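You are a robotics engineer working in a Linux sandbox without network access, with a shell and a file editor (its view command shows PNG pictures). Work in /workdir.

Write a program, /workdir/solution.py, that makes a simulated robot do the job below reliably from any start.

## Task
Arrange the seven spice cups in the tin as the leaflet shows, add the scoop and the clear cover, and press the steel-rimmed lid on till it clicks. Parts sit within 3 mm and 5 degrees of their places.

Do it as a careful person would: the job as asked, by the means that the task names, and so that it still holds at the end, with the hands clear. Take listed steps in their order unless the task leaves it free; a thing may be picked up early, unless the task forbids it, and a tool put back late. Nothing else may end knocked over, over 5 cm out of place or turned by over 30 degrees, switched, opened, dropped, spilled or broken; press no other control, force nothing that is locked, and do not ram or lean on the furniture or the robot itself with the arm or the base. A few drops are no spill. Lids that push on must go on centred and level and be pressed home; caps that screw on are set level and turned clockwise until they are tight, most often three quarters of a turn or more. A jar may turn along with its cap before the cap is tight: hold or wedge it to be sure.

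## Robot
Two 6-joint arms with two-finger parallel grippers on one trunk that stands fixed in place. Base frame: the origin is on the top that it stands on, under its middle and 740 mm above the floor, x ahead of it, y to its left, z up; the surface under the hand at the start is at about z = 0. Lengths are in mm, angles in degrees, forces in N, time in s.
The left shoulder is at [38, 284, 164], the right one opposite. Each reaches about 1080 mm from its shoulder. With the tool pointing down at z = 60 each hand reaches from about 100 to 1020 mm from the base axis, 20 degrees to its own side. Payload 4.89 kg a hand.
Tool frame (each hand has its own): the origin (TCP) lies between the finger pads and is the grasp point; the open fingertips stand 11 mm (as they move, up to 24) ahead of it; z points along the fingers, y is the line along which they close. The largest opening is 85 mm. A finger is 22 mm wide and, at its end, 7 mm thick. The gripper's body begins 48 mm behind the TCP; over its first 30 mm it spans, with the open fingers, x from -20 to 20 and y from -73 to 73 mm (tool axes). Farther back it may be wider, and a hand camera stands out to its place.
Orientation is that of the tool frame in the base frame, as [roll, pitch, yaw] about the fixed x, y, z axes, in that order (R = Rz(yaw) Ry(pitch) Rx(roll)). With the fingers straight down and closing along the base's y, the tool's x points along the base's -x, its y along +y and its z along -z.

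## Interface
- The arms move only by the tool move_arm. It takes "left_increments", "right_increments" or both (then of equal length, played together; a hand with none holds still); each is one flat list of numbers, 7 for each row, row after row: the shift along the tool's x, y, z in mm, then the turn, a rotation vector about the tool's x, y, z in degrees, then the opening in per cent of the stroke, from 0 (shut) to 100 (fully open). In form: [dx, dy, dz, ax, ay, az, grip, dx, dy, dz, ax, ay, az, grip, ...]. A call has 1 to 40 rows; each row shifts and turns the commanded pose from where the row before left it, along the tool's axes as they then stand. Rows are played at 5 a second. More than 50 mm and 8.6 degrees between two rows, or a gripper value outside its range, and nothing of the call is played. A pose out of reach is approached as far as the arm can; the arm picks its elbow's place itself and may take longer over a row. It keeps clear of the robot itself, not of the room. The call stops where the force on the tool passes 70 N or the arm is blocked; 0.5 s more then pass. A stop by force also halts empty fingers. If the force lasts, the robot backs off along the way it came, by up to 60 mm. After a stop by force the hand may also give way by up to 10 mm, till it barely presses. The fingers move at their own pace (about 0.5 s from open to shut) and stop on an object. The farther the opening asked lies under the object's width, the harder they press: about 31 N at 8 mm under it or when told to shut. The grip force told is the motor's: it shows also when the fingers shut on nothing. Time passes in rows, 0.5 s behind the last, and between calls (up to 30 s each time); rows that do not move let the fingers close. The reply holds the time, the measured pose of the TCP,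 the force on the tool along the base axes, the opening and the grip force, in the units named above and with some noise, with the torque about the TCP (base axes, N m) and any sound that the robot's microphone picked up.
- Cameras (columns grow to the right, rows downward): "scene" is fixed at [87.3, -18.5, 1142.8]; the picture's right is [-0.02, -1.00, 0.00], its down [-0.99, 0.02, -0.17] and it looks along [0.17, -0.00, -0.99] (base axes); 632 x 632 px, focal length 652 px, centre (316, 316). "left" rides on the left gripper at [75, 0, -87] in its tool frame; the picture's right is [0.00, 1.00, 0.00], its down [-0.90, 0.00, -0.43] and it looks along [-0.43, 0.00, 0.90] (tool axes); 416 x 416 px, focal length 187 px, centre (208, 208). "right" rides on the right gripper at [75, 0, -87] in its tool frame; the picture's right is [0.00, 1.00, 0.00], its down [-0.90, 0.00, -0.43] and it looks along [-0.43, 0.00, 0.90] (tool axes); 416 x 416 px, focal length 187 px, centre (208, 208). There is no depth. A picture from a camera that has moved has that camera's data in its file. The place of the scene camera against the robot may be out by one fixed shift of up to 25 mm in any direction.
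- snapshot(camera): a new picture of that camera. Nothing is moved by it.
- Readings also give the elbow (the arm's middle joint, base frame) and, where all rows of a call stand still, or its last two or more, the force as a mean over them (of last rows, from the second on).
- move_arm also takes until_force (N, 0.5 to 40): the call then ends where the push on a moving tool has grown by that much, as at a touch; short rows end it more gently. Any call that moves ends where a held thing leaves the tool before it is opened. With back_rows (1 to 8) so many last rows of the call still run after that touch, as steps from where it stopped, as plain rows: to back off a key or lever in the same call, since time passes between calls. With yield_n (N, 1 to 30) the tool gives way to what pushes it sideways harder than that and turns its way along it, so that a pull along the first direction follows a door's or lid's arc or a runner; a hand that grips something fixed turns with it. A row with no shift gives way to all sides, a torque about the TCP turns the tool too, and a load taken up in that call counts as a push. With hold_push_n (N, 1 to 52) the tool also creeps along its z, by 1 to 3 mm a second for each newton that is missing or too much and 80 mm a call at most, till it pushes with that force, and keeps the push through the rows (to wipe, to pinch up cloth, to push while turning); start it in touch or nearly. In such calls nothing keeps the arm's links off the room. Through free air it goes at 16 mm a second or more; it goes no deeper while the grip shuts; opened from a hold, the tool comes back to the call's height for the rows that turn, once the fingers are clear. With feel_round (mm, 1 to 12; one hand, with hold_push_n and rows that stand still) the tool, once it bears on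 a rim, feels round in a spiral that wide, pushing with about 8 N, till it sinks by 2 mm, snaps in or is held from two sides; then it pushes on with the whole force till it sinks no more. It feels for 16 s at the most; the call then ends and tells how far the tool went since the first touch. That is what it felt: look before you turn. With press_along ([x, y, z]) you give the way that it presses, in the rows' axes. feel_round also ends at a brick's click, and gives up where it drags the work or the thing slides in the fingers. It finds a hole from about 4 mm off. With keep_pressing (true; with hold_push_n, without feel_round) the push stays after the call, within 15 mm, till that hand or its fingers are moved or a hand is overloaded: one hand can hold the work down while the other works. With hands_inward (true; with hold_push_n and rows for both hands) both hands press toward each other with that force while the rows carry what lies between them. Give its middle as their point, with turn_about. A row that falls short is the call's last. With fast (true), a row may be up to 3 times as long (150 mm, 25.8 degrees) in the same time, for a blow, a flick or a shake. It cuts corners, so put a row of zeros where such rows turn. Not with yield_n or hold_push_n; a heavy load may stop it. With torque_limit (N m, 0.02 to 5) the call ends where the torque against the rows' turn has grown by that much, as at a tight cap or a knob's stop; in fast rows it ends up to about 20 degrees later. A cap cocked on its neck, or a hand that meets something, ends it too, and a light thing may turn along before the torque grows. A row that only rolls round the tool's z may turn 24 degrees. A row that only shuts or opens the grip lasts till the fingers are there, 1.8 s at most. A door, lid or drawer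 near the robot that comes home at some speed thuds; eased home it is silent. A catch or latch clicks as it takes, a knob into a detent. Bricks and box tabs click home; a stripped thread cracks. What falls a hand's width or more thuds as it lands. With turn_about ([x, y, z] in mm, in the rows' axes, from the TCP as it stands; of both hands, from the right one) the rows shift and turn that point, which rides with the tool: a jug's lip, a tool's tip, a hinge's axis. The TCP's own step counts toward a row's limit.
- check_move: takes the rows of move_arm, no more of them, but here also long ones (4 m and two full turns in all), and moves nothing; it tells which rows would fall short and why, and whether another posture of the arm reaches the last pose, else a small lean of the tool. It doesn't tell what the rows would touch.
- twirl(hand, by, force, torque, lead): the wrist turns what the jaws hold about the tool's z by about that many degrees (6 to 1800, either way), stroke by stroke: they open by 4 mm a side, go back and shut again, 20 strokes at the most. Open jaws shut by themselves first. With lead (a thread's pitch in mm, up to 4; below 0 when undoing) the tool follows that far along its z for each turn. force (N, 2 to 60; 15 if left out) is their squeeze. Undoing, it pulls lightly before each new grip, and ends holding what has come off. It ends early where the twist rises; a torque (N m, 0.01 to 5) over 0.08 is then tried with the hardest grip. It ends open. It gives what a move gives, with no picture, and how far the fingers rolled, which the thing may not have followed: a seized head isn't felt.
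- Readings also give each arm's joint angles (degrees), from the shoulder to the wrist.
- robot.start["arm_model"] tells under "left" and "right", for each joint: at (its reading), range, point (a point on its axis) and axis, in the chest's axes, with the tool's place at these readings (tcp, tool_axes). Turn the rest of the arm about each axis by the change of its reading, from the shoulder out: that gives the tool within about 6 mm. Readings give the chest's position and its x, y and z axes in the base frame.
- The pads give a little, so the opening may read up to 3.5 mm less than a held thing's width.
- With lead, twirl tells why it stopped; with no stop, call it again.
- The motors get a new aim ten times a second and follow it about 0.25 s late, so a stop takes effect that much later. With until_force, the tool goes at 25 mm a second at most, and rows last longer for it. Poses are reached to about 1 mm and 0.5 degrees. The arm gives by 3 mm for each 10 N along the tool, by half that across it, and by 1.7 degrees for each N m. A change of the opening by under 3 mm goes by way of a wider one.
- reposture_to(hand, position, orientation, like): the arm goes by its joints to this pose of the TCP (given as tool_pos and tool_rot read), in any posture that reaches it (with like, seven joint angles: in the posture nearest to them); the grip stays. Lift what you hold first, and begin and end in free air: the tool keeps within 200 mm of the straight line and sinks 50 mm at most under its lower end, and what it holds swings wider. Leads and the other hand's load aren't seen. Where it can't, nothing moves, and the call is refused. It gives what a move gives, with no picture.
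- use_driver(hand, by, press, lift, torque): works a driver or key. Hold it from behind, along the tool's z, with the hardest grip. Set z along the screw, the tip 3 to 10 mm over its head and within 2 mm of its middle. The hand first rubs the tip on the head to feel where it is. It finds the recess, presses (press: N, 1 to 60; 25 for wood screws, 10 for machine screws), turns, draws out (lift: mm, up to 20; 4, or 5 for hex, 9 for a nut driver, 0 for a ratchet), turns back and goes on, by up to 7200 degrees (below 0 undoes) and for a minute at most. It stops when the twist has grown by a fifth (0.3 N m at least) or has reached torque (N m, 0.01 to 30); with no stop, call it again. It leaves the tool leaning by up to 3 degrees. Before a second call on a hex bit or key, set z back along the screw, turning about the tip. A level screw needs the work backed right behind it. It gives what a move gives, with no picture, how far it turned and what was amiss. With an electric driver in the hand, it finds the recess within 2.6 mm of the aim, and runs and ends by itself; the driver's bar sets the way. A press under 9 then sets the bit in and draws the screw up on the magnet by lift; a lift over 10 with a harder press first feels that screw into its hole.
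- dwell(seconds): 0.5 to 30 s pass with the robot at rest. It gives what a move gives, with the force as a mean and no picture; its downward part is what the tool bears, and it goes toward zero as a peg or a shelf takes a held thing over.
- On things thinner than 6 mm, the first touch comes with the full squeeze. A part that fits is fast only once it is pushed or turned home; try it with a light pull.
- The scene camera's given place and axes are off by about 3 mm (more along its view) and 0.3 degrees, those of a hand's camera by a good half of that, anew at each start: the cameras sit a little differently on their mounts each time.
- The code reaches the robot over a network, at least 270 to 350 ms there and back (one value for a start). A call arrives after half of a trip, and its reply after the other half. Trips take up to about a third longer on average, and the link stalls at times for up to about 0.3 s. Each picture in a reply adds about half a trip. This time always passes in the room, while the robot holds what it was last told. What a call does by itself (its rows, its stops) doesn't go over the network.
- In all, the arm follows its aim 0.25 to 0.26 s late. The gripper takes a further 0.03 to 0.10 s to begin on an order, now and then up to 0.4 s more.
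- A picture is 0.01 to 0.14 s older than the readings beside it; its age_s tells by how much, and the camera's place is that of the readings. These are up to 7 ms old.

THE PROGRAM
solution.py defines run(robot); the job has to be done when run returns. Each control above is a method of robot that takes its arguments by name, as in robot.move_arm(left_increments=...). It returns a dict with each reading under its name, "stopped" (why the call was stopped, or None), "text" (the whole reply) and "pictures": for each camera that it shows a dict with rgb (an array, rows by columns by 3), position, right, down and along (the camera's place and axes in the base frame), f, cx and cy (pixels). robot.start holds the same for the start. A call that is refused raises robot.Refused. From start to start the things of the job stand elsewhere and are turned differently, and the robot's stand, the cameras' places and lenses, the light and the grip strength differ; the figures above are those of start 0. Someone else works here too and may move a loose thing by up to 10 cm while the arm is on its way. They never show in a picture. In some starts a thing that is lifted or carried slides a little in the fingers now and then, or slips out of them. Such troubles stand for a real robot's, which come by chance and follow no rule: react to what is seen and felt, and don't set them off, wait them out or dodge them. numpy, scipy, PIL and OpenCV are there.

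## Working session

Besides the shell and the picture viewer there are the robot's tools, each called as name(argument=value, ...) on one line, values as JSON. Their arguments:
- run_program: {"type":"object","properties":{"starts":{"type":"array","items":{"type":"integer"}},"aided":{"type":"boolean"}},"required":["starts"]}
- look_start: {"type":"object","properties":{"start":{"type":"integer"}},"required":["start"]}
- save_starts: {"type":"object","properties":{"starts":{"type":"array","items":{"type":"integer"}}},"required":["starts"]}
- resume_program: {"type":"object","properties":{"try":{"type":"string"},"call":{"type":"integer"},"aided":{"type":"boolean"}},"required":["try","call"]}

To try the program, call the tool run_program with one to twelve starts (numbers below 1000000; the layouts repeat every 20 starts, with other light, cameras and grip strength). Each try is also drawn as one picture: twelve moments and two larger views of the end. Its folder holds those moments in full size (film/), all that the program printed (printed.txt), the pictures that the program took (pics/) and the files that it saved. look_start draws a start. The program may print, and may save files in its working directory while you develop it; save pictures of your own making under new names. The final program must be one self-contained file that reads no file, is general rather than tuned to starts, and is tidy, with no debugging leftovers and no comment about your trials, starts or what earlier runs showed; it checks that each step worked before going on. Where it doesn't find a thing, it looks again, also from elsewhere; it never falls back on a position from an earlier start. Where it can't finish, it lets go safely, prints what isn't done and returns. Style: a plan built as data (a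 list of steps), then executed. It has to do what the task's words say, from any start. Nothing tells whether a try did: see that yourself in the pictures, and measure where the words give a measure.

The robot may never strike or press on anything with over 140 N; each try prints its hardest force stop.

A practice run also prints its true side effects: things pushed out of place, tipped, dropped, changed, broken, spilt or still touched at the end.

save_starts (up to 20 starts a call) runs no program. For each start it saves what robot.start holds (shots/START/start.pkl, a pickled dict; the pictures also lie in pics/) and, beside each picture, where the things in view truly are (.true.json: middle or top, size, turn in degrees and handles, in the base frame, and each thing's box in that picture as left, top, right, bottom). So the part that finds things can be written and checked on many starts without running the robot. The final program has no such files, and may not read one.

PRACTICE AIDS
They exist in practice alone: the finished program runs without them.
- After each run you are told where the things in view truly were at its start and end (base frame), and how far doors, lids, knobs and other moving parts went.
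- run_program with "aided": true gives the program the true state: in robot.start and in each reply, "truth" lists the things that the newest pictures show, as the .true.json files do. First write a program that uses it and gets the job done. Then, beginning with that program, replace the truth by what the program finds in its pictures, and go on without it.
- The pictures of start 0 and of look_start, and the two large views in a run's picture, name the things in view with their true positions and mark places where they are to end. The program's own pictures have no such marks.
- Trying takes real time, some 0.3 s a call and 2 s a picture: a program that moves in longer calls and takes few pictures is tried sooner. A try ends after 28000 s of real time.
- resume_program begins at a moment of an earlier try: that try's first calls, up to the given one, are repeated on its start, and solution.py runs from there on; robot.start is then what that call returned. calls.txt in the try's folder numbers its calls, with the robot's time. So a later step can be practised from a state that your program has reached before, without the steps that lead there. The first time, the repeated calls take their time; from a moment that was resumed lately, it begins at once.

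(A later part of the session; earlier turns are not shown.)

run_program(starts=[0,1,3,5,7,8,10,11,12,13,15,18], aided=true)

```text
start 0: the program ran to its end; ended at 563 s after 320 calls; force stops 0; side effects: none; picture: runs/025_start0/film.png
truly, at the start (base frame, mm): round spice tin middle [335.0, -88.0, 36.0], turned -3.0 degrees; salt cup middle [449.0, 76.0, 25.0], turned 90.0 degrees; turmeric cup middle [153.0, 104.0, 21.0], turned 135.0 degrees; mustard seed cup middle [449.0, 254.0, 25.0], turned 90.0 degrees; chilli cup middle [271.0, 76.0, 25.0], turned 90.0 degrees; fennel cup middle [343.0, 169.0, 25.0], turned 38.0 degrees; cumin cup middle [449.0, 165.0, 25.0], turned 90.0 degrees; sesame cup middle [360.0, 254.0, 25.0], turned 90.0 degrees; spice scoop middle [168.0, 290.0, 8.0], turned -73.0 degrees; clear inner cover middle [289.0, -355.0, 15.0], turned 87.0 degrees; steel-rimmed lid middle [497.0, -367.0, 23.0], turned 87.0 degrees; spice tin leaflet middle [635.0, 33.0, 133.0], turned -89.0 degrees; square blue tray middle [360.0, 165.0, 7.0], turned -90.0 degrees; long maroon tray middle [397.0, -361.0, 7.0], turned -93.0 degrees; yellow dishcloth middle [490.0, 456.0, 18.0]
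truly, at the end (base frame, mm): round spice tin middle [336.0, -88.0, 36.0], turned -3.0 degrees; salt cup middle [335.0, -91.0, 25.0], turned 82.0 degrees; turmeric cup middle [288.0, -116.0, 66.0], turned 142.0 degrees; mustard seed cup middle [388.0, -118.0, 25.0], turned -1.0 degrees; chilli cup middle [385.0, -58.0, 25.0], turned 61.0 degrees; fennel cup middle [338.0, -25.0, 88.0], turned 57.0 degrees; cumin cup middle [327.0, -41.0, 33.0], turned -1.0 degrees; sesame cup middle [285.0, -120.0, 25.0], turned 52.0 degrees; spice scoop middle [332.0, -89.0, 36.0], turned -44.0 degrees; clear inner cover middle [289.0, -355.0, 15.0], turned 87.0 degrees; steel-rimmed lid middle [331.0, -252.0, 59.0], turned 111.0 degrees; long maroon tray middle [397.0, -361.0, 7.0], turned -93.0 degrees; spice tin leaflet middle [635.0, 33.0, 133.0], turned -89.0 degrees
DROP cumin at 85 -> d 48 moved 38 z 33.0 tilt 90
DROP fennel at 76 -> d 69 moved 8 z 89.0 tilt 14
DROP turmeric at 80 -> d 56 moved 27 z 66.0 tilt 52
DROP scoop at 24 -> d 4 moved 24 z 36.0 tilt 0
DROP lid at 161 -> d 164 moved 5 z 59.0 tilt 21

start 1: the program ran to its end; ended at 539 s after 293 calls; force stops 0; side effects: none; picture: runs/025_start1/film.png
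truly, at the start (base frame, mm): round spice tin middle [388.0, 0.0, 36.0], turned -98.0 degrees; salt cup middle [449.0, 176.0, 25.0], turned 90.0 degrees; turmeric cup middle [271.0, 265.0, 25.0], turned 90.0 degrees; mustard seed cup middle [346.0, 181.0, 25.0], turned 45.0 degrees; chilli cup middle [232.0, 31.0, 21.0], turned -75.0 degrees; fennel cup middle [271.0, 354.0, 25.0], turned 90.0 degrees; cumin cup middle [449.0, 265.0, 25.0], turned 90.0 degrees; sesame cup middle [360.0, 354.0, 25.0], turned 90.0 degrees; spice scoop middle [162.0, 120.0, 8.0], turned -115.0 degrees; clear inner cover middle [294.0, -232.0, 15.0], turned 89.0 degrees; steel-rimmed lid middle [502.0, -237.0, 23.0], turned 89.0 degrees; spice tin leaflet middle [651.0, 141.0, 133.0], turned -90.0 degrees; yellow dishcloth middle [490.0, 556.0, 18.0]; long maroon tray middle [402.0, -235.0, 7.0], turned -91.0 degrees; square blue tray middle [360.0, 265.0, 7.0], turned -90.0 degrees; red checked cloth middle [302.0, 570.0, 24.0]
truly, at the end (base frame, mm): round spice tin middle [388.0, 0.0, 36.0], turned -98.0 degrees; salt cup middle [446.0, 108.0, 34.0], turned 115.0 degrees; turmeric cup middle [393.0, -53.0, 67.0], turned 98.0 degrees; mustard seed cup middle [440.0, -29.0, 25.0], turned -43.0 degrees; chilli cup middle [380.0, -29.0, 25.0], turned -96.0 degrees; fennel cup middle [389.0, 61.0, 25.0], turned 112.0 degrees; cumin cup middle [337.0, 30.0, 25.0], turned -21.0 degrees; sesame cup middle [360.0, 354.0, 25.0], turned 90.0 degrees; spice scoop middle [195.0, 116.0, 8.0], turned 173.0 degrees; clear inner cover middle [294.0, -232.0, 15.0], turned 89.0 degrees; steel-rimmed lid middle [372.0, -36.0, 94.0], turned 107.0 degrees; long maroon tray middle [402.0, -235.0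, 7.0], turned -91.0 degrees; spice tin leaflet middle [651.0, 141.0, 133.0], turned -90.0 degrees; square blue tray middle [360.0, 265.0, 7.0], turned -90.0 degrees
DROP salt at 102 -> d 123 moved 25 z 35.0 tilt 64
sesame it is not where it was
DROP chilli at 27 -> d 29 moved 3 z 25.0 tilt 0
DROP turmeric at 51 -> d 61 moved 24 z 67.0 tilt 7
DROP scoop at 104 -> d 225 moved 140 z 8.0 tilt 90
DROP lid at 40 -> d 39 moved 1 z 94.0 tilt 2

start 3: the program ran to its end; ended at 478 s after 270 calls; force stops 0; side effects: none; picture: runs/025_start3/film.png
truly, at the start (base frame, mm): round spice tin middle [437.0, -1.0, 36.0], turned -173.0 degrees; salt cup middle [449.0, 176.0, 25.0], turned 90.0 degrees; turmeric cup middle [365.0, 241.0, 25.0], turned 39.0 degrees; mustard seed cup middle [449.0, 354.0, 25.0], turned 90.0 degrees; chilli cup middle [271.0, 176.0, 25.0], turned 90.0 degrees; fennel cup middle [282.0, 67.0, 21.0], turned -62.0 degrees; cumin cup middle [449.0, 265.0, 25.0], turned 90.0 degrees; sesame cup middle [360.0, 354.0, 25.0], turned 90.0 degrees; spice scoop middle [197.0, 124.0, 8.0], turned 42.0 degrees; clear inner cover middle [281.0, -263.0, 15.0], turned 85.0 degrees; steel-rimmed lid middle [488.0, -282.0, 23.0], turned 85.0 degrees; spice tin leaflet middle [650.0, 110.0, 133.0], turned -90.0 degrees; long maroon tray middle [388.0, -273.0, 7.0], turned -95.0 degrees; square blue tray middle [360.0, 265.0, 7.0], turned -90.0 degrees; yellow dishcloth middle [490.0, 556.0, 18.0]; stone mortar middle [700.0, -440.0, 45.0], turned -90.0 degrees
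truly, at the end (base frame, mm): round spice tin middle [437.0, -1.0, 36.0], turned -173.0 degrees; salt cup middle [440.0, -5.0, 25.0], turned 80.0 degrees; turmeric cup middle [365.0, 241.0, 25.0], turned 39.0 degrees; mustard seed cup middle [449.0, 354.0, 25.0], turned 90.0 degrees; chilli cup middle [493.0, 23.0, 33.0], turned 123.0 degrees; fennel cup middle [380.0, 111.0, 29.0], turned -42.0 degrees; cumin cup middle [408.0, 48.0, 25.0], turned 15.0 degrees; sesame cup middle [385.0, -31.0, 25.0], turned -55.0 degrees; spice scoop middle [197.0, 124.0, 8.0], turned 42.0 degrees; clear inner cover middle [281.0, -263.0, 15.0], turned 85.0 degrees; steel-rimmed lid middle [369.0, -113.0, 64.0], turned 111.0 degrees; long maroon tray middle [388.0, -273.0, 7.0], turned -95.0 degrees; spice tin leaflet middle [650.0, 110.0, 133.0], turned -90.0 degrees; square blue tray middle [360.0, 265.0, 7.0], turned -90.0 degrees
DROP cumin at 73 -> d 57 moved 15 z 25.0 tilt 0
DROP fennel at 136 -> d 126 moved 10 z 29.0 tilt 21
DROP chilli at 41 -> d 61 moved 26 z 33.0 tilt 90
mustard seed the tin is not where it was
turmeric the tin is not where it was
scoop the tin is not where it was
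DROP lid at 77 -> d 131 moved 54 z 64.0 tilt 22

start 5: the program ran to its end; ended at 679 s after 366 calls; force stops 0; side effects: none; picture: runs/025_start5/film.png
truly, at the start (base frame, mm): round spice tin middle [375.0, 41.0, 36.0], turned -92.0 degrees; salt cup middle [449.0, 226.0, 25.0], turned 90.0 degrees; turmeric cup middle [161.0, 11.0, 21.0], turned -92.0 degrees; mustard seed cup middle [449.0, 404.0, 25.0], turned 90.0 degrees; chilli cup middle [344.0, 281.0, 25.0], turned -12.0 degrees; fennel cup middle [271.0, 404.0, 25.0], turned 90.0 degrees; cumin cup middle [449.0, 315.0, 25.0], turned 90.0 degrees; sesame cup middle [360.0, 404.0, 25.0], turned 90.0 degrees; spice scoop middle [141.0, 161.0, 8.0], turned 131.0 degrees; clear inner cover middle [298.0, -197.0, 15.0], turned 90.0 degrees; steel-rimmed lid middle [506.0, -197.0, 23.0], turned 90.0 degrees; spice tin leaflet middle [638.0, 195.0, 133.0], turned -90.0 degrees; yellow dishcloth middle [490.0, 606.0, 18.0]; square blue tray middle [360.0, 315.0, 7.0], turned -90.0 degrees; long maroon tray middle [406.0, -197.0, 7.0], turned -90.0 degrees; stone mortar middle [700.0, -390.0, 45.0], turned -90.0 degrees
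truly, at the end (base frame, mm): round spice tin middle [375.0, 40.0, 36.0], turned -92.0 degrees; salt cup middle [514.0, 108.0, 29.0], turned -32.0 degrees; turmeric cup middle [331.0, -1.0, 33.0], turned -39.0 degrees; mustard seed cup middle [427.0, 6.0, 33.0], turned 62.0 degrees; chilli cup middle [453.0, 141.0, 29.0], turned -22.0 degrees; fennel cup middle [371.0, 37.0, 25.0], turned 140.0 degrees; cumin cup middle [399.0, 93.0, 33.0], turned 1.0 degrees; sesame cup middle [351.0, 355.0, 25.0], turned 92.0 degrees; spice scoop middle [157.0, 186.0, 8.0], turned -152.0 degrees; clear inner cover middle [283.0, -120.0, 24.0], turned 103.0 degrees; steel-rimmed lid middle [340.0, -85.0, 65.0], turned 114.0 degrees; long maroon tray middle [406.0, -197.0, 7.0], turned -90.0 degrees; spice tin leaflet middle [638.0, 195.0, 133.0], turned -90.0 degrees; square blue tray middle [360.0, 315.0, 7.0], turned -90.0 degrees
DROP salt at 108 -> d 154 moved 99 z 29.0 tilt 90
sesame it is not where it was
DROP cumin at 79 -> d 53 moved 27 z 33.0 tilt 90
DROP fennel at 83 -> d 72 moved 14 z 88.0 tilt 22
DROP chilli at 116 -> d 128 moved 19 z 29.0 tilt 90
DROP mustard seed at 49 -> d 62 moved 25 z 33.0 tilt 90
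DROP turmeric at 39 -> d 59 moved 24 z 33.0 tilt 87
DROP scoop at 219 -> d 262 moved 55 z 8.0 tilt 90
DROP cover at 130 -> d 168 moved 40 z 49.0 tilt 24
DROP lid at 88 -> d 130 moved 42 z 65.0 tilt 22

start 7: the program ran to its end; ended at 707 s after 396 calls; force stops 0; side effects: none; picture: runs/025_start7/film.png
truly, at the start (base frame, mm): round spice tin middle [358.0, -127.0, 36.0], turned -88.0 degrees; salt cup middle [449.0, 76.0, 25.0], turned 90.0 degrees; turmeric cup middle [145.0, 72.0, 21.0], turned 51.0 degrees; mustard seed cup middle [449.0, 254.0, 25.0], turned 90.0 degrees; chilli cup middle [148.0, -167.0, 21.0], turned 42.0 degrees; fennel cup middle [271.0, 254.0, 25.0], turned 90.0 degrees; cumin cup middle [449.0, 165.0, 25.0], turned 90.0 degrees; sesame cup middle [115.0, 194.0, 21.0], turned -116.0 degrees; spice scoop middle [305.0, 91.0, 12.0], turned -143.0 degrees; clear inner cover middle [292.0, -355.0, 15.0], turned 88.0 degrees; steel-rimmed lid middle [500.0, -361.0, 23.0], turned 88.0 degrees; spice tin leaflet middle [633.0, 42.0, 133.0], turned -97.0 degrees; long maroon tray middle [400.0, -358.0, 7.0], turned -92.0 degrees; stone mortar middle [700.0, -540.0, 45.0], turned -90.0 degrees; square blue tray middle [360.0, 165.0, 7.0], turned -90.0 degrees; lid middle [690.0, -690.0, 126.0], turned -90.0 degrees
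truly, at the end (base frame, mm): round spice tin middle [358.0, -127.0, 36.0], turned -88.0 degrees; salt cup middle [400.0, -84.0, 25.0], turned 75.0 degrees; turmeric cup middle [394.0, -147.0, 33.0], turned -114.0 degrees; mustard seed cup middle [397.0, -87.0, 67.0], turned 58.0 degrees; chilli cup middle [147.0, -164.0, 21.0], turned 43.0 degrees; fennel cup middle [403.0, 4.0, 29.0], turned 176.0 degrees; cumin cup middle [307.0, -96.0, 25.0], turned -1.0 degrees; sesame cup middle [306.0, -156.0, 25.0], turned -175.0 degrees; spice scoop middle [308.0, -94.0, 36.0], turned -106.0 degrees; clear inner cover middle [288.0, -133.0, 84.0], turned 75.0 degrees; steel-rimmed lid middle [332.0, -243.0, 70.0], turned 120.0 degrees; long maroon tray middle [400.0, -358.0, 7.0], turned -92.0 degrees; spice tin leaflet middle [633.0, 42.0, 133.0], turned -97.0 degrees
DROP salt at 58 -> d 60 moved 6 z 25.0 tilt 0
DROP fennel at 93 -> d 139 moved 49 z 29.0 tilt 90
chilli it is caught above its place
DROP mustard seed at 82 -> d 61 moved 21 z 78.0 tilt 35
DROP turmeric at 58 -> d 41 moved 76 z 33.0 tilt 90
DROP scoop at 75 -> d 60 moved 29 z 36.0 tilt 0
DROP cover at 49 -> d 64 moved 16 z 83.0 tilt 0
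DROP lid at 105 -> d 119 moved 14 z 70.0 tilt 31

start 8: the program ran to its end; ended at 632 s after 359 calls; force stops 0; side effects: none; picture: runs/025_start8/film.png
truly, at the start (base frame, mm): round spice tin middle [408.0, -48.0, 36.0], turned -93.0 degrees; salt cup middle [449.0, 126.0, 25.0], turned 90.0 degrees; turmeric cup middle [271.0, 215.0, 25.0], turned 90.0 degrees; mustard seed cup middle [449.0, 304.0, 25.0], turned 90.0 degrees; chilli cup middle [162.0, 28.0, 21.0], turned 81.0 degrees; fennel cup middle [154.0, 153.0, 21.0], turned 5.0 degrees; cumin cup middle [449.0, 215.0, 25.0], turned 90.0 degrees; sesame cup middle [360.0, 304.0, 25.0], turned 90.0 degrees; spice scoop middle [554.0, 351.0, 8.0], turned -147.0 degrees; clear inner cover middle [293.0, -293.0, 15.0], turned 89.0 degrees; steel-rimmed lid middle [501.0, -296.0, 23.0], turned 89.0 degrees; spice tin leaflet middle [619.0, 61.0, 133.0], turned -89.0 degrees; yellow dishcloth middle [490.0, 506.0, 18.0]; long maroon tray middle [401.0, -295.0, 7.0], turned -91.0 degrees
truly, at the end (base frame, mm): round spice tin middle [407.0, -48.0, 36.0], turned -92.0 degrees; salt cup middle [449.0, 66.0, 40.0], turned 112.0 degrees; turmeric cup middle [362.0, -50.0, 66.0], turned 124.0 degrees; mustard seed cup middle [460.0, -77.0, 25.0], turned 101.0 degrees; chilli cup middle [460.0, -18.0, 25.0], turned 41.0 degrees; fennel cup middle [408.0, 12.0, 25.0], turned 18.0 degrees; cumin cup middle [447.0, 214.0, 25.0], turned 87.0 degrees; sesame cup middle [359.0, -55.0, 25.0], turned 55.0 degrees; spice scoop middle [399.0, 59.0, 22.0], turned 26.0 degrees; clear inner cover middle [292.0, -294.0, 15.0], turned 89.0 degrees; steel-rimmed lid middle [352.0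, -174.0, 62.0], turned 111.0 degrees; long maroon tray middle [401.0, -295.0, 7.0], turned -91.0 degrees; spice tin leaflet middle [619.0, 61.0, 133.0], turned -89.0 degrees; square blue tray middle [360.0, 215.0, 7.0], turned -90.0 degrees
DROP salt at 118 -> d 122 moved 9 z 40.0 tilt 69
DROP sesame at 53 -> d 51 moved 4 z 25.0 tilt 0
cumin it is caught above its place
DROP turmeric at 70 -> d 46 moved 29 z 67.0 tilt 52
DROP scoop at 191 -> d 107 moved 85 z 22.0 tilt 90
DROP lid at 129 -> d 137 moved 9 z 62.0 tilt 23

start 10: the program ran to its end; ended at 718 s after 394 calls; force stops 0; side effects: none; picture: runs/025_start10/film.png
truly, at the start (base frame, mm): round spice tin middle [369.0, -38.0, 36.0], turned -88.0 degrees; salt cup middle [307.0, 171.0, 25.0], turned 7.0 degrees; turmeric cup middle [192.0, -2.0, 21.0], turned 145.0 degrees; mustard seed cup middle [454.0, 331.0, 25.0], turned 95.0 degrees; chilli cup middle [129.0, 106.0, 21.0], turned -146.0 degrees; fennel cup middle [277.0, 316.0, 25.0], turned 95.0 degrees; cumin cup middle [402.0, 241.0, 25.0], turned 32.0 degrees; sesame cup middle [109.0, 245.0, 21.0], turned 103.0 degrees; spice scoop middle [518.0, 1.0, 8.0], turned -89.0 degrees; clear inner cover middle [282.0, -303.0, 15.0], turned 77.0 degrees; steel-rimmed lid middle [485.0, -350.0, 23.0], turned 77.0 degrees; spice tin leaflet middle [660.0, 58.0, 133.0], turned -89.0 degrees; long maroon tray middle [388.0, -327.0, 7.0], turned -103.0 degrees; square blue tray middle [373.0, 235.0, 7.0], turned -85.0 degrees; stone mortar middle [700.0, -490.0, 45.0], turned -90.0 degrees
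truly, at the end (base frame, mm): round spice tin middle [370.0, -38.0, 36.0], turned -88.0 degrees; salt cup middle [372.0, -38.0, 25.0], turned -15.0 degrees; turmeric cup middle [381.0, -95.0, 36.0], turned 109.0 degrees; mustard seed cup middle [455.0, 330.0, 25.0], turned 96.0 degrees; chilli cup middle [434.0, -43.0, 33.0], turned -94.0 degrees; fennel cup middle [379.0, 13.0, 33.0], turned -19.0 degrees; cumin cup middle [317.0, -7.0, 25.0], turned -59.0 degrees; sesame cup middle [320.0, -66.0, 25.0], turned 43.0 degrees; spice scoop middle [479.0, -74.0, 8.0], turned 82.0 degrees; clear inner cover middle [297.0, -207.0, 23.0], turned 90.0 degrees; steel-rimmed lid middle [335.0, -182.0, 63.0], turned 105.0 degrees; long maroon tray middle [388.0, -327.0, 7.0], turned -103.0 degrees; spice tin leaflet middle [660.0, 58.0, 133.0], turned -89.0 degrees
DROP fennel at 83 -> d 58 moved 39 z 33.0 tilt 89
DROP chilli at 66 -> d 64 moved 54 z 33.0 tilt 90
mustard seed it is caught above its place
DROP turmeric at 81 -> d 66 moved 17 z 80.0 tilt 46
DROP scoop at 133 -> d 115 moved 93 z 8.0 tilt 0
DROP cover at 168 -> d 184 moved 16 z 23.0 tilt 6
DROP lid at 139 -> d 148 moved 9 z 63.0 tilt 21

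start 11: the program ran to its end; ended at 647 s after 364 calls; force stops 0; side effects: none; picture: runs/025_start11/film.png
truly, at the start (base frame, mm): round spice tin middle [355.0, -35.0, 36.0], turned -92.0 degrees; salt cup middle [449.0, 126.0, 25.0], turned 90.0 degrees; turmeric cup middle [118.0, 176.0, 21.0], turned -87.0 degrees; mustard seed cup middle [449.0, 304.0, 25.0], turned 90.0 degrees; chilli cup middle [158.0, -46.0, 21.0], turned 7.0 degrees; fennel cup middle [271.0, 304.0, 25.0], turned 90.0 degrees; cumin cup middle [346.0, 197.0, 25.0], turned 149.0 degrees; sesame cup middle [360.0, 304.0, 25.0], turned 90.0 degrees; spice scoop middle [518.0, 7.0, 8.0], turned 119.0 degrees; clear inner cover middle [292.0, -310.0, 15.0], turned 90.0 degrees; steel-rimmed lid middle [500.0, -310.0, 23.0], turned 90.0 degrees; spice tin leaflet middle [655.0, 112.0, 133.0], turned -89.0 degrees; stone mortar middle [700.0, -490.0, 45.0], turned -90.0 degrees; long maroon tray middle [400.0, -310.0, 7.0], turned -90.0 degrees; lid middle [690.0, -640.0, 126.0], turned -90.0 degrees; square blue tray middle [360.0, 215.0, 7.0], turned -90.0 degrees
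truly, at the end (base frame, mm): round spice tin middle [351.0, -31.0, 36.0], turned -94.0 degrees; salt cup middle [365.0, -30.0, 33.0], turned 131.0 degrees; turmeric cup middle [305.0, 8.0, 66.0], turned -38.0 degrees; mustard seed cup middle [470.0, 3.0, 34.0], turned 64.0 degrees; chilli cup middle [413.0, -14.0, 33.0], turned -74.0 degrees; fennel cup middle [252.0, 150.0, 33.0], turned 155.0 degrees; cumin cup middle [353.0, 31.0, 25.0], turned 41.0 degrees; sesame cup middle [302.0, 4.0, 25.0], turned 82.0 degrees; spice scoop middle [518.0, 7.0, 8.0], turned 119.0 degrees; clear inner cover middle [302.0, -208.0, 23.0], turned 111.0 degrees; steel-rimmed lid middle [337.0, -110.0, 81.0], turned 116.0 degrees; long maroon tray middle [400.0, -310.0, 7.0], turned -90.0 degrees; square blue tray middle [360.0, 215.0, 7.0], turned -90.0 degrees; spice tin leaflet middle [655.0, 112.0, 133.0], turned -89.0 degrees
DROP salt at 65 -> d 19 moved 57 z 33.0 tilt 90
DROP fennel at 102 -> d 212 moved 139 z 33.0 tilt 90
DROP chilli at 58 -> d 56 moved 3 z 70.0 tilt 31
DROP mustard seed at 60 -> d 122 moved 63 z 34.0 tilt 65
DROP turmeric at 83 -> d 56 moved 30 z 67.0 tilt 51
scoop the fingers met something on the way down
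DROP cover at 130 -> d 175 moved 46 z 48.0 tilt 23
DROP lid at 69 -> d 80 moved 8 z 81.0 tilt 13

start 12: the program ran to its end; ended at 752 s after 410 calls; force stops 0; side effects: none; picture: runs/025_start12/film.png
truly, at the start (base frame, mm): round spice tin middle [276.0, 12.0, 36.0], turned 79.0 degrees; salt cup middle [417.0, 272.0, 25.0], turned 73.0 degrees; turmeric cup middle [289.0, 293.0, 25.0], turned 91.0 degrees; mustard seed cup middle [124.0, 241.0, 21.0], turned 168.0 degrees; chilli cup middle [459.0, -74.0, 21.0], turned 63.0 degrees; fennel cup middle [287.0, 382.0, 25.0], turned 91.0 degrees; cumin cup middle [469.0, 50.0, 21.0], turned -138.0 degrees; sesame cup middle [416.0, 367.0, 25.0], turned -159.0 degrees; spice scoop middle [353.0, 245.0, 12.0], turned 81.0 degrees; clear inner cover middle [269.0, -267.0, 15.0], turned 79.0 degrees; steel-rimmed lid middle [473.0, -307.0, 23.0], turned 79.0 degrees; yellow dishcloth middle [490.0, 556.0, 18.0]; long maroon tray middle [375.0, -288.0, 7.0], turned -101.0 degrees; spice tin leaflet middle [643.0, 88.0, 133.0], turned -93.0 degrees; square blue tray middle [378.0, 295.0, 7.0], turned -89.0 degrees; stone mortar middle [700.0, -440.0, 45.0], turned -90.0 degrees
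truly, at the end (base frame, mm): round spice tin middle [276.0, 11.0, 36.0], turned 78.0 degrees; salt cup middle [344.0, 115.0, 21.0], turned 105.0 degrees; turmeric cup middle [287.0, 293.0, 25.0], turned 90.0 degrees; mustard seed cup middle [296.0, -19.0, 33.0], turned 4.0 degrees; chilli cup middle [327.0, 41.0, 25.0], turned 62.0 degrees; fennel cup middle [285.0, 383.0, 25.0], turned 95.0 degrees; cumin cup middle [257.0, 36.0, 25.0], turned -149.0 degrees; sesame cup middle [236.0, -20.0, 25.0], turned -159.0 degrees; spice scoop middle [269.0, 43.0, 44.0], turned 52.0 degrees; clear inner cover middle [277.0, -164.0, 48.0], turned 70.0 degrees; steel-rimmed lid middle [283.0, -115.0, 77.0], turned 124.0 degrees; long maroon tray middle [375.0, -288.0, 7.0], turned -101.0 degrees; spice tin leaflet middle [643.0, 88.0, 133.0], turned -93.0 degrees
DROP salt at 142 -> d 123 moved 46 z 21.0 tilt 0
DROP sesame at 43 -> d 43 moved 4 z 25.0 tilt 0
DROP cumin at 47 -> d 31 moved 16 z 25.0 tilt 0
fennel it is caught above its place
DROP mustard seed at 23 -> d 38 moved 43 z 33.0 tilt 90
turmeric it is caught above its place
DROP scoop at 25 -> d 33 moved 7 z 44.0 tilt 93
DROP cover at 125 -> d 169 moved 45 z 49.0 tilt 25
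DROP lid at 113 -> d 126 moved 13 z 77.0 tilt 12

start 13: the program ran to its end; ended at 665 s after 387 calls; force stops 0; side effects: none; picture: runs/025_start13/film.png
truly, at the start (base frame, mm): round spice tin middle [309.0, -49.0, 36.0], turned -95.0 degrees; salt cup middle [399.0, 126.0, 25.0], turned 90.0 degrees; turmeric cup middle [221.0, 215.0, 25.0], turned 90.0 degrees; mustard seed cup middle [399.0, 304.0, 25.0], turned 90.0 degrees; chilli cup middle [105.0, 15.0, 21.0], turned 36.0 degrees; fennel cup middle [221.0, 304.0, 25.0], turned 90.0 degrees; cumin cup middle [399.0, 215.0, 25.0], turned 90.0 degrees; sesame cup middle [310.0, 304.0, 25.0], turned 90.0 degrees; spice scoop middle [241.0, 377.0, 8.0], turned -17.0 degrees; clear inner cover middle [241.0, -279.0, 15.0], turned 89.0 degrees; steel-rimmed lid middle [449.0, -283.0, 23.0], turned 89.0 degrees; spice tin leaflet middle [593.0, 82.0, 133.0], turned -87.0 degrees; yellow dishcloth middle [440.0, 506.0, 18.0]; square blue tray middle [310.0, 215.0, 7.0], turned -90.0 degrees; long maroon tray middle [349.0, -281.0, 7.0], turned -91.0 degrees; red checked cloth middle [251.0, 520.0, 24.0]
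truly, at the end (base frame, mm): round spice tin middle [308.0, -49.0, 36.0], turned -95.0 degrees; salt cup middle [315.0, 12.0, 25.0], turned 69.0 degrees; turmeric cup middle [308.0, -108.0, 25.0], turned 108.0 degrees; mustard seed cup middle [359.0, -79.0, 25.0], turned 3.0 degrees; chilli cup middle [314.0, 7.0, 66.0], turned -13.0 degrees; fennel cup middle [343.0, 71.0, 33.0], turned 112.0 degrees; cumin cup middle [397.0, 215.0, 25.0], turned 86.0 degrees; sesame cup middle [257.0, -46.0, 25.0], turned 80.0 degrees; spice scoop middle [259.0, 15.0, 12.0], turned 43.0 degrees; clear inner cover middle [119.0, -81.0, 11.0], turned 103.0 degrees; steel-rimmed lid middle [304.0, -186.0, 61.0], turned 87.0 degrees; long maroon tray middle [349.0, -281.0, 7.0], turned -91.0 degrees; spice tin leaflet middle [593.0, 82.0, 133.0], turned -87.0 degrees; square blue tray middle [310.0, 215.0, 7.0], turned -90.0 degrees
DROP salt at 61 -> d 55 moved 7 z 25.0 tilt 0
DROP sesame at 51 -> d 51 moved 3 z 25.0 tilt 0
cumin it is caught above its place
DROP fennel at 127 -> d 125 moved 8 z 33.0 tilt 14
DROP chilli at 80 -> d 49 moved 31 z 66.0 tilt 52
DROP scoop at 88 -> d 81 moved 29 z 12.0 tilt 90
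DROP cover at 66 -> d 65 moved 1 z 83.0 tilt 0
DROP lid at 73 -> d 137 moved 64 z 61.0 tilt 24

start 15: the program ran to its end; ended at 688 s after 381 calls; force stops 0; side effects: none; picture: runs/025_start15/film.png
truly, at the start (base frame, mm): round spice tin middle [423.0, 12.0, 36.0], turned 82.0 degrees; salt cup middle [456.0, 196.0, 25.0], turned 89.0 degrees; turmeric cup middle [170.0, 238.0, 21.0], turned -56.0 degrees; mustard seed cup middle [458.0, 374.0, 25.0], turned 89.0 degrees; chilli cup middle [287.0, 223.0, 25.0], turned -176.0 degrees; fennel cup middle [280.0, 376.0, 25.0], turned 89.0 degrees; cumin cup middle [259.0, 60.0, 21.0], turned 60.0 degrees; sesame cup middle [369.0, 375.0, 25.0], turned 89.0 degrees; spice scoop middle [286.0, 293.0, 12.0], turned -22.0 degrees; clear inner cover middle [297.0, -240.0, 15.0], turned 90.0 degrees; steel-rimmed lid middle [505.0, -240.0, 23.0], turned 90.0 degrees; spice tin leaflet middle [653.0, 117.0, 133.0], turned -87.0 degrees; yellow dishcloth middle [490.0, 556.0, 18.0]; long maroon tray middle [405.0, -240.0, 7.0], turned -90.0 degrees; red checked cloth middle [302.0, 570.0, 24.0]; square blue tray middle [368.0, 286.0, 7.0], turned -91.0 degrees
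truly, at the end (base frame, mm): round spice tin middle [423.0, 12.0, 36.0], turned 83.0 degrees; salt cup middle [425.0, 10.0, 25.0], turned 73.0 degrees; turmeric cup middle [422.0, -49.0, 25.0], turned -46.0 degrees; mustard seed cup middle [476.0, -17.0, 25.0], turned 42.0 degrees; chilli cup middle [475.0, 43.0, 25.0], turned 146.0 degrees; fennel cup middle [441.0, 170.0, 30.0], turned -143.0 degrees; cumin cup middle [259.0, 61.0, 21.0], turned 58.0 degrees; sesame cup middle [369.0, 40.0, 25.0], turned 98.0 degrees; spice scoop middle [384.0, 107.0, 8.0], turned 11.0 degrees; clear inner cover middle [297.0, -240.0, 15.0], turned 90.0 degrees; steel-rimmed lid middle [404.0, -21.0, 87.0], turned 109.0 degrees; spice tin leaflet middle [653.0, 117.0, 133.0], turned -87.0 degrees; long maroon tray middle [405.0, -240.0, 7.0], turned -90.0 degrees; square blue tray middle [368.0, 286.0, 7.0], turned -91.0 degrees
DROP sesame at 56 -> d 60 moved 6 z 25.0 tilt 0
cumin it is caught above its place
DROP fennel at 146 -> d 158 moved 13 z 30.0 tilt 12
DROP scoop at 178 -> d 103 moved 88 z 8.0 tilt 90
cover the right hand did not get where it was sent
DROP lid at 36 -> d 38 moved 2 z 87.0 tilt 8

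start 18: the program ran to its end; ended at 677 s after 391 calls; force stops 0; side effects: none; picture: runs/025_start18/film.png
truly, at the start (base frame, mm): round spice tin middle [283.0, -95.0, 36.0], turned -6.0 degrees; salt cup middle [471.0, -76.0, 21.0], turned -59.0 degrees; turmeric cup middle [83.0, 91.0, 21.0], turned 134.0 degrees; mustard seed cup middle [449.0, 254.0, 25.0], turned 90.0 degrees; chilli cup middle [347.0, 122.0, 25.0], turned 129.0 degrees; fennel cup middle [271.0, 254.0, 25.0], turned 90.0 degrees; cumin cup middle [168.0, 199.0, 21.0], turned -46.0 degrees; sesame cup middle [360.0, 254.0, 25.0], turned 90.0 degrees; spice scoop middle [412.0, 338.0, 8.0], turned -143.0 degrees; clear inner cover middle [298.0, -331.0, 15.0], turned 91.0 degrees; steel-rimmed lid middle [506.0, -329.0, 23.0], turned 91.0 degrees; spice tin leaflet middle [664.0, 30.0, 133.0], turned -91.0 degrees; square blue tray middle [360.0, 165.0, 7.0], turned -90.0 degrees; yellow dishcloth middle [490.0, 456.0, 18.0]; red checked cloth middle [302.0, 470.0, 24.0]; long maroon tray middle [406.0, -330.0, 7.0], turned -89.0 degrees
truly, at the end (base frame, mm): round spice tin middle [283.0, -95.0, 36.0], turned -6.0 degrees; salt cup middle [328.0, -84.0, 33.0], turned -73.0 degrees; turmeric cup middle [283.0, -155.0, 25.0], turned 140.0 degrees; mustard seed cup middle [354.0, -102.0, 88.0], turned 13.0 degrees; chilli cup middle [346.0, 122.0, 25.0], turned 126.0 degrees; fennel cup middle [265.0, 21.0, 41.0], turned 94.0 degrees; cumin cup middle [262.0, -44.0, 33.0], turned -127.0 degrees; sesame cup middle [232.0, -126.0, 25.0], turned 72.0 degrees; spice scoop middle [329.0, -41.0, 25.0], turned -65.0 degrees; clear inner cover middle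 [299.0, -276.0, 20.0], turned 88.0 degrees; steel-rimmed lid middle [311.0, -251.0, 61.0], turned 109.0 degrees; long maroon tray middle [406.0, -330.0, 7.0], turned -89.0 degrees
DROP salt at 64 -> d 47 moved 18 z 33.0 tilt 90
DROP cumin at 80 -> d 55 moved 47 z 33.0 tilt 90
DROP fennel at 101 -> d 117 moved 17 z 41.0 tilt 81
chilli it is caught above its place
DROP mustard seed at 82 -> d 71 moved 11 z 88.0 tilt 20
DROP scoop at 87 -> d 71 moved 16 z 25.0 tilt 44
DROP cover at 130 -> d 181 moved 51 z 20.0 tilt 4
DROP lid at 152 -> d 158 moved 6 z 61.0 tilt 21
```

```bash
cd /workdir/dev; ls; wc -l src/*; cat build.sh; cat src/a_head.py src/b_parts.py
```

```text
aided.py
build.sh
data.py
devlog.py
drawlay.py
final.py
inhand.py
ins.py
lay.py
layouts.pk
leaf.png
leaf.py
leaf2.py
lib.py
m.png
m2.png
mont.py
motion.py
mounts.pk
mounts2.pk
old
pics.py
probe1.py
probe10.py
probe2.py
probe3.py
probe4.py
probe5.py
probe6.py
probe7.py
probe8.py
probe9.py
rep.py
sheet.py
sheet0.png
sheet12.png
sheet18.png
sheet6.png
short.py
src
t1.py
t2.py
t3.py
t4.py
t5.py
t6.py
t7.py
t8.py
t9.py
tail.py
u1.py
u2.py
u3.py
u4.py
v0.py
vis.py
w1.py
w10.py
w2.py
w3.py
w4.py
w5.py
w6.py
w7.py
w8.py
w9.py
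x_dropdata.py
   45 src/a_head.py
  122 src/b_parts.py
  191 src/c_vision.py
  188 src/d_motion.py
  515 src/e_job.py
 1061 total
#!/bin/bash
cd /workdir/dev; cat src/[a-e]_*.py > final.py
if [ "$1" = final ]; then cp final.py ../solution.py; else cat final.py tail.py $1 > ../solution.py; fi
python3 -m pyflakes final.py 2>/dev/null; python3 -m py_compile ../solution.py && wc -l final.py
"""Fills the round spice tin as its leaflet shows, and closes it.

The hand cameras find the parts by their round rims and tell the spices apart by colour. Each step of PLAN
looks for its part, grips it, sets it down by touch and checks the result; a step that fails is tried again.
Lengths are in mm, angles in degrees, forces in N. Directions are measured from the base's x toward its y.
"""
from collections import Counter
from typing import Callable, NamedTuple

import cv2
import numpy as np
from scipy import ndimage
from scipy.optimize import least_squares, linear_sum_assignment
from scipy.signal import fftconvolve
from scipy.spatial.transform import Rotation


class Setback(Exception):
    """Something did not go as planned; the step may be tried again."""


def wrap(angle):
    return (angle + 180.0) % 360.0 - 180.0


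def unit(angle):
    return np.stack([np.cos(np.radians(angle)), np.sin(np.radians(angle))], axis=-1)


def normed(v):
    return v / np.linalg.norm(v)


def bearing(v):
    return float(np.degrees(np.arctan2(v[1], v[0])))


def at(xy, z):
    return np.array([xy[0], xy[1], z], float)


def apart(a, b):
    return float(np.hypot(a[0] - b[0], a[1] - b[1]))


# ---------------------------------------------------------------- the parts
# A cue scores, along each spoke of a polar cut-out (axis 0 runs outward), how much a spot looks like a rim.

def whiteness_rise(lab, rgb):
    return ndimage.gaussian_filter1d(rgb.min(axis=2), 2.5, axis=0, order=1)


def whiteness_fall(lab, rgb):
    return -whiteness_rise(lab, rgb)


def colour_rise(lab, rgb):
    return ndimage.gaussian_filter1d(np.hypot(lab[..., 1], lab[..., 2]), 3.0, axis=0, order=1)


def bright_line(lab, rgb):
    ridge = -ndimage.gaussian_filter1d(rgb.min(axis=2), 3.75, axis=0, order=2)
    contrast = np.linalg.norm(ndimage.gaussian_filter1d(lab, 1.25, axis=0, order=1), axis=2)
    return np.sign(ridge) * np.sqrt(np.abs(ridge)) * ndimage.gaussian_filter1d(np.sqrt(contrast), 5.0, axis=0)


def any_line(lab, rgb):
    return np.abs(bright_line(lab, rgb))


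class Rim(NamedTuple):
    radius: float
    height: float
    cue: Callable


class Shape(NamedTuple):
    rims: tuple         # its circles, with their heights over its foot
    height: float
    reach: float        # radius of the room that it takes
    match: float        # least outline score that counts as a sighting
    perches: tuple      # heights at which its foot can come to rest in or on the tin


TIN = Shape((Rim(92.1, 71.0, colour_rise),), 72.0, 93.0, 0.45, ())
CUP = Shape((Rim(28.0, 40.6, any_line),), 42.0, 29.0, 0.40, (46.0,))
SCOOP = Shape((Rim(10.35, 15.6, bright_line),), 16.0, 35.0, 0.50, (28.0, 46.0))
COVER = Shape((Rim(88.3, 3.2, whiteness_fall), Rim(81.9, 3.2, whiteness_rise)), 21.0, 88.0, 0.55, (46.0, 72.0))
LID = Shape((Rim(96.2, 14.2, colour_rise), Rim(69.9, 15.8, whiteness_rise)), 38.0, 97.0, 0.45, (61.0, 72.0))

# The look of each spice: log(L + 16), a / (L + 16), b / (L + 16) in Lab colours, and the spread of the three.
SPICES = {
    "salt": (4.58, 0.01, 0.03),
    "sesame": (4.37, 0.03, 0.31),
    "cumin": (3.88, 0.13, 0.25),
    "fennel": (4.15, -0.20, 0.39),
    "chilli": (3.99, 0.68, 0.41),
    "mustard seed": (3.68, 0.03, 0.02),
    "turmeric": (4.36, 0.15, 0.69),
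}
SPICE_SPREAD = np.array([0.15, 0.04, 0.05])
SHAPES = {"tin": TIN, **dict.fromkeys(SPICES, CUP), "scoop": SCOOP, "cover": COVER, "lid": LID}

HANDLE_SPAN, HANDLE_WIDTH = (13.0, 34.0), 7.0   # of the scoop, from the middle of its bowl
GROUND = 2.0                                    # between the table's top and a tray's floor
UP = np.array([0.0, 0.0, 1.0])


class Place(NamedTuple):
    foot: np.ndarray        # the middle of a part's underside; of the scoop, of its bowl
    heading: float = 0.0    # the direction of the scoop's handle
    up: np.ndarray = UP     # its axis

    @property
    def tilt(self):
        return np.degrees(np.arccos(min(1.0, self.up[2])))

    def above(self, height):
        return self.foot + height * self.up


# ---------------------------------------------------------------- the plan

class Grip(NamedTuple):
    out: float          # from the part's middle to the fingers, along the heading at which it is taken
    depth: float        # of the fingertips under the part's top
    opening: float      # on the way to the part
    width: float        # when it is held
    release: float
    turns: tuple        # yaws of the hand against that heading
    leans: tuple = (0.0,)


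WALL = Grip(out=26.4, depth=14.0, opening=15.0, width=5.0, release=8.0, turns=(90.0, -90.0))
WALL_TOP = WALL._replace(depth=12.0)
HANDLE = Grip(out=22.0, depth=5.5, opening=18.0, width=7.0, release=9.5, turns=(0.0, 180.0))
BOWL = Grip(out=0.0, depth=10.0, opening=34.0, width=21.0, release=30.0, turns=(0.0, 180.0))
COVER_KNOB = Grip(out=0.0, depth=14.0, opening=40.0, width=19.5, release=35.0, turns=(0.0,),
                  leans=(0.0, 8.0, -8.0, 15.0, -15.0))
LID_KNOB = COVER_KNOB._replace(opening=48.0, width=27.5, release=45.0)
ANY_WAY = tuple(range(0, 360, 30))


class Step(NamedTuple):
    part: str
    direction: float    # of its place, from the middle of the tin
    distance: float
    floor: float        # the height of its foot there
    grip: Grip
    headings: tuple     # at which it may go in; a cup's leave the outer finger a gap between the other cups
    presses: tuple = ()


PLAN = [
    Step("salt", 0.0, 0.0, 4.0, WALL, ANY_WAY),
    Step("sesame", -150.0, 60.0, 4.0, WALL, (110.0,)),
    Step("cumin", 150.0, 60.0, 4.0, WALL, (50.0,)),
    Step("fennel", 90.0, 60.0, 4.0, WALL, (-10.0,)),
    Step("chilli", 30.0, 60.0, 4.0, WALL, (-70.0,)),
    Step("mustard seed", -30.0, 60.0, 4.0, WALL, (-130.0,)),
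    Step("turmeric", -90.0, 60.0, 4.0, WALL_TOP, (-13.5, -166.5)),
    Step("scoop", 90.0, 12.0, 28.0, HANDLE, (-90.0,)),
    Step("cover", 0.0, 0.0, 46.0, COVER_KNOB, ANY_WAY),
    Step("lid", 0.0, 0.0, 61.0, LID_KNOB, ANY_WAY, presses=(12.0, 17.0, 22.0, 28.0, 35.0)),
]
```

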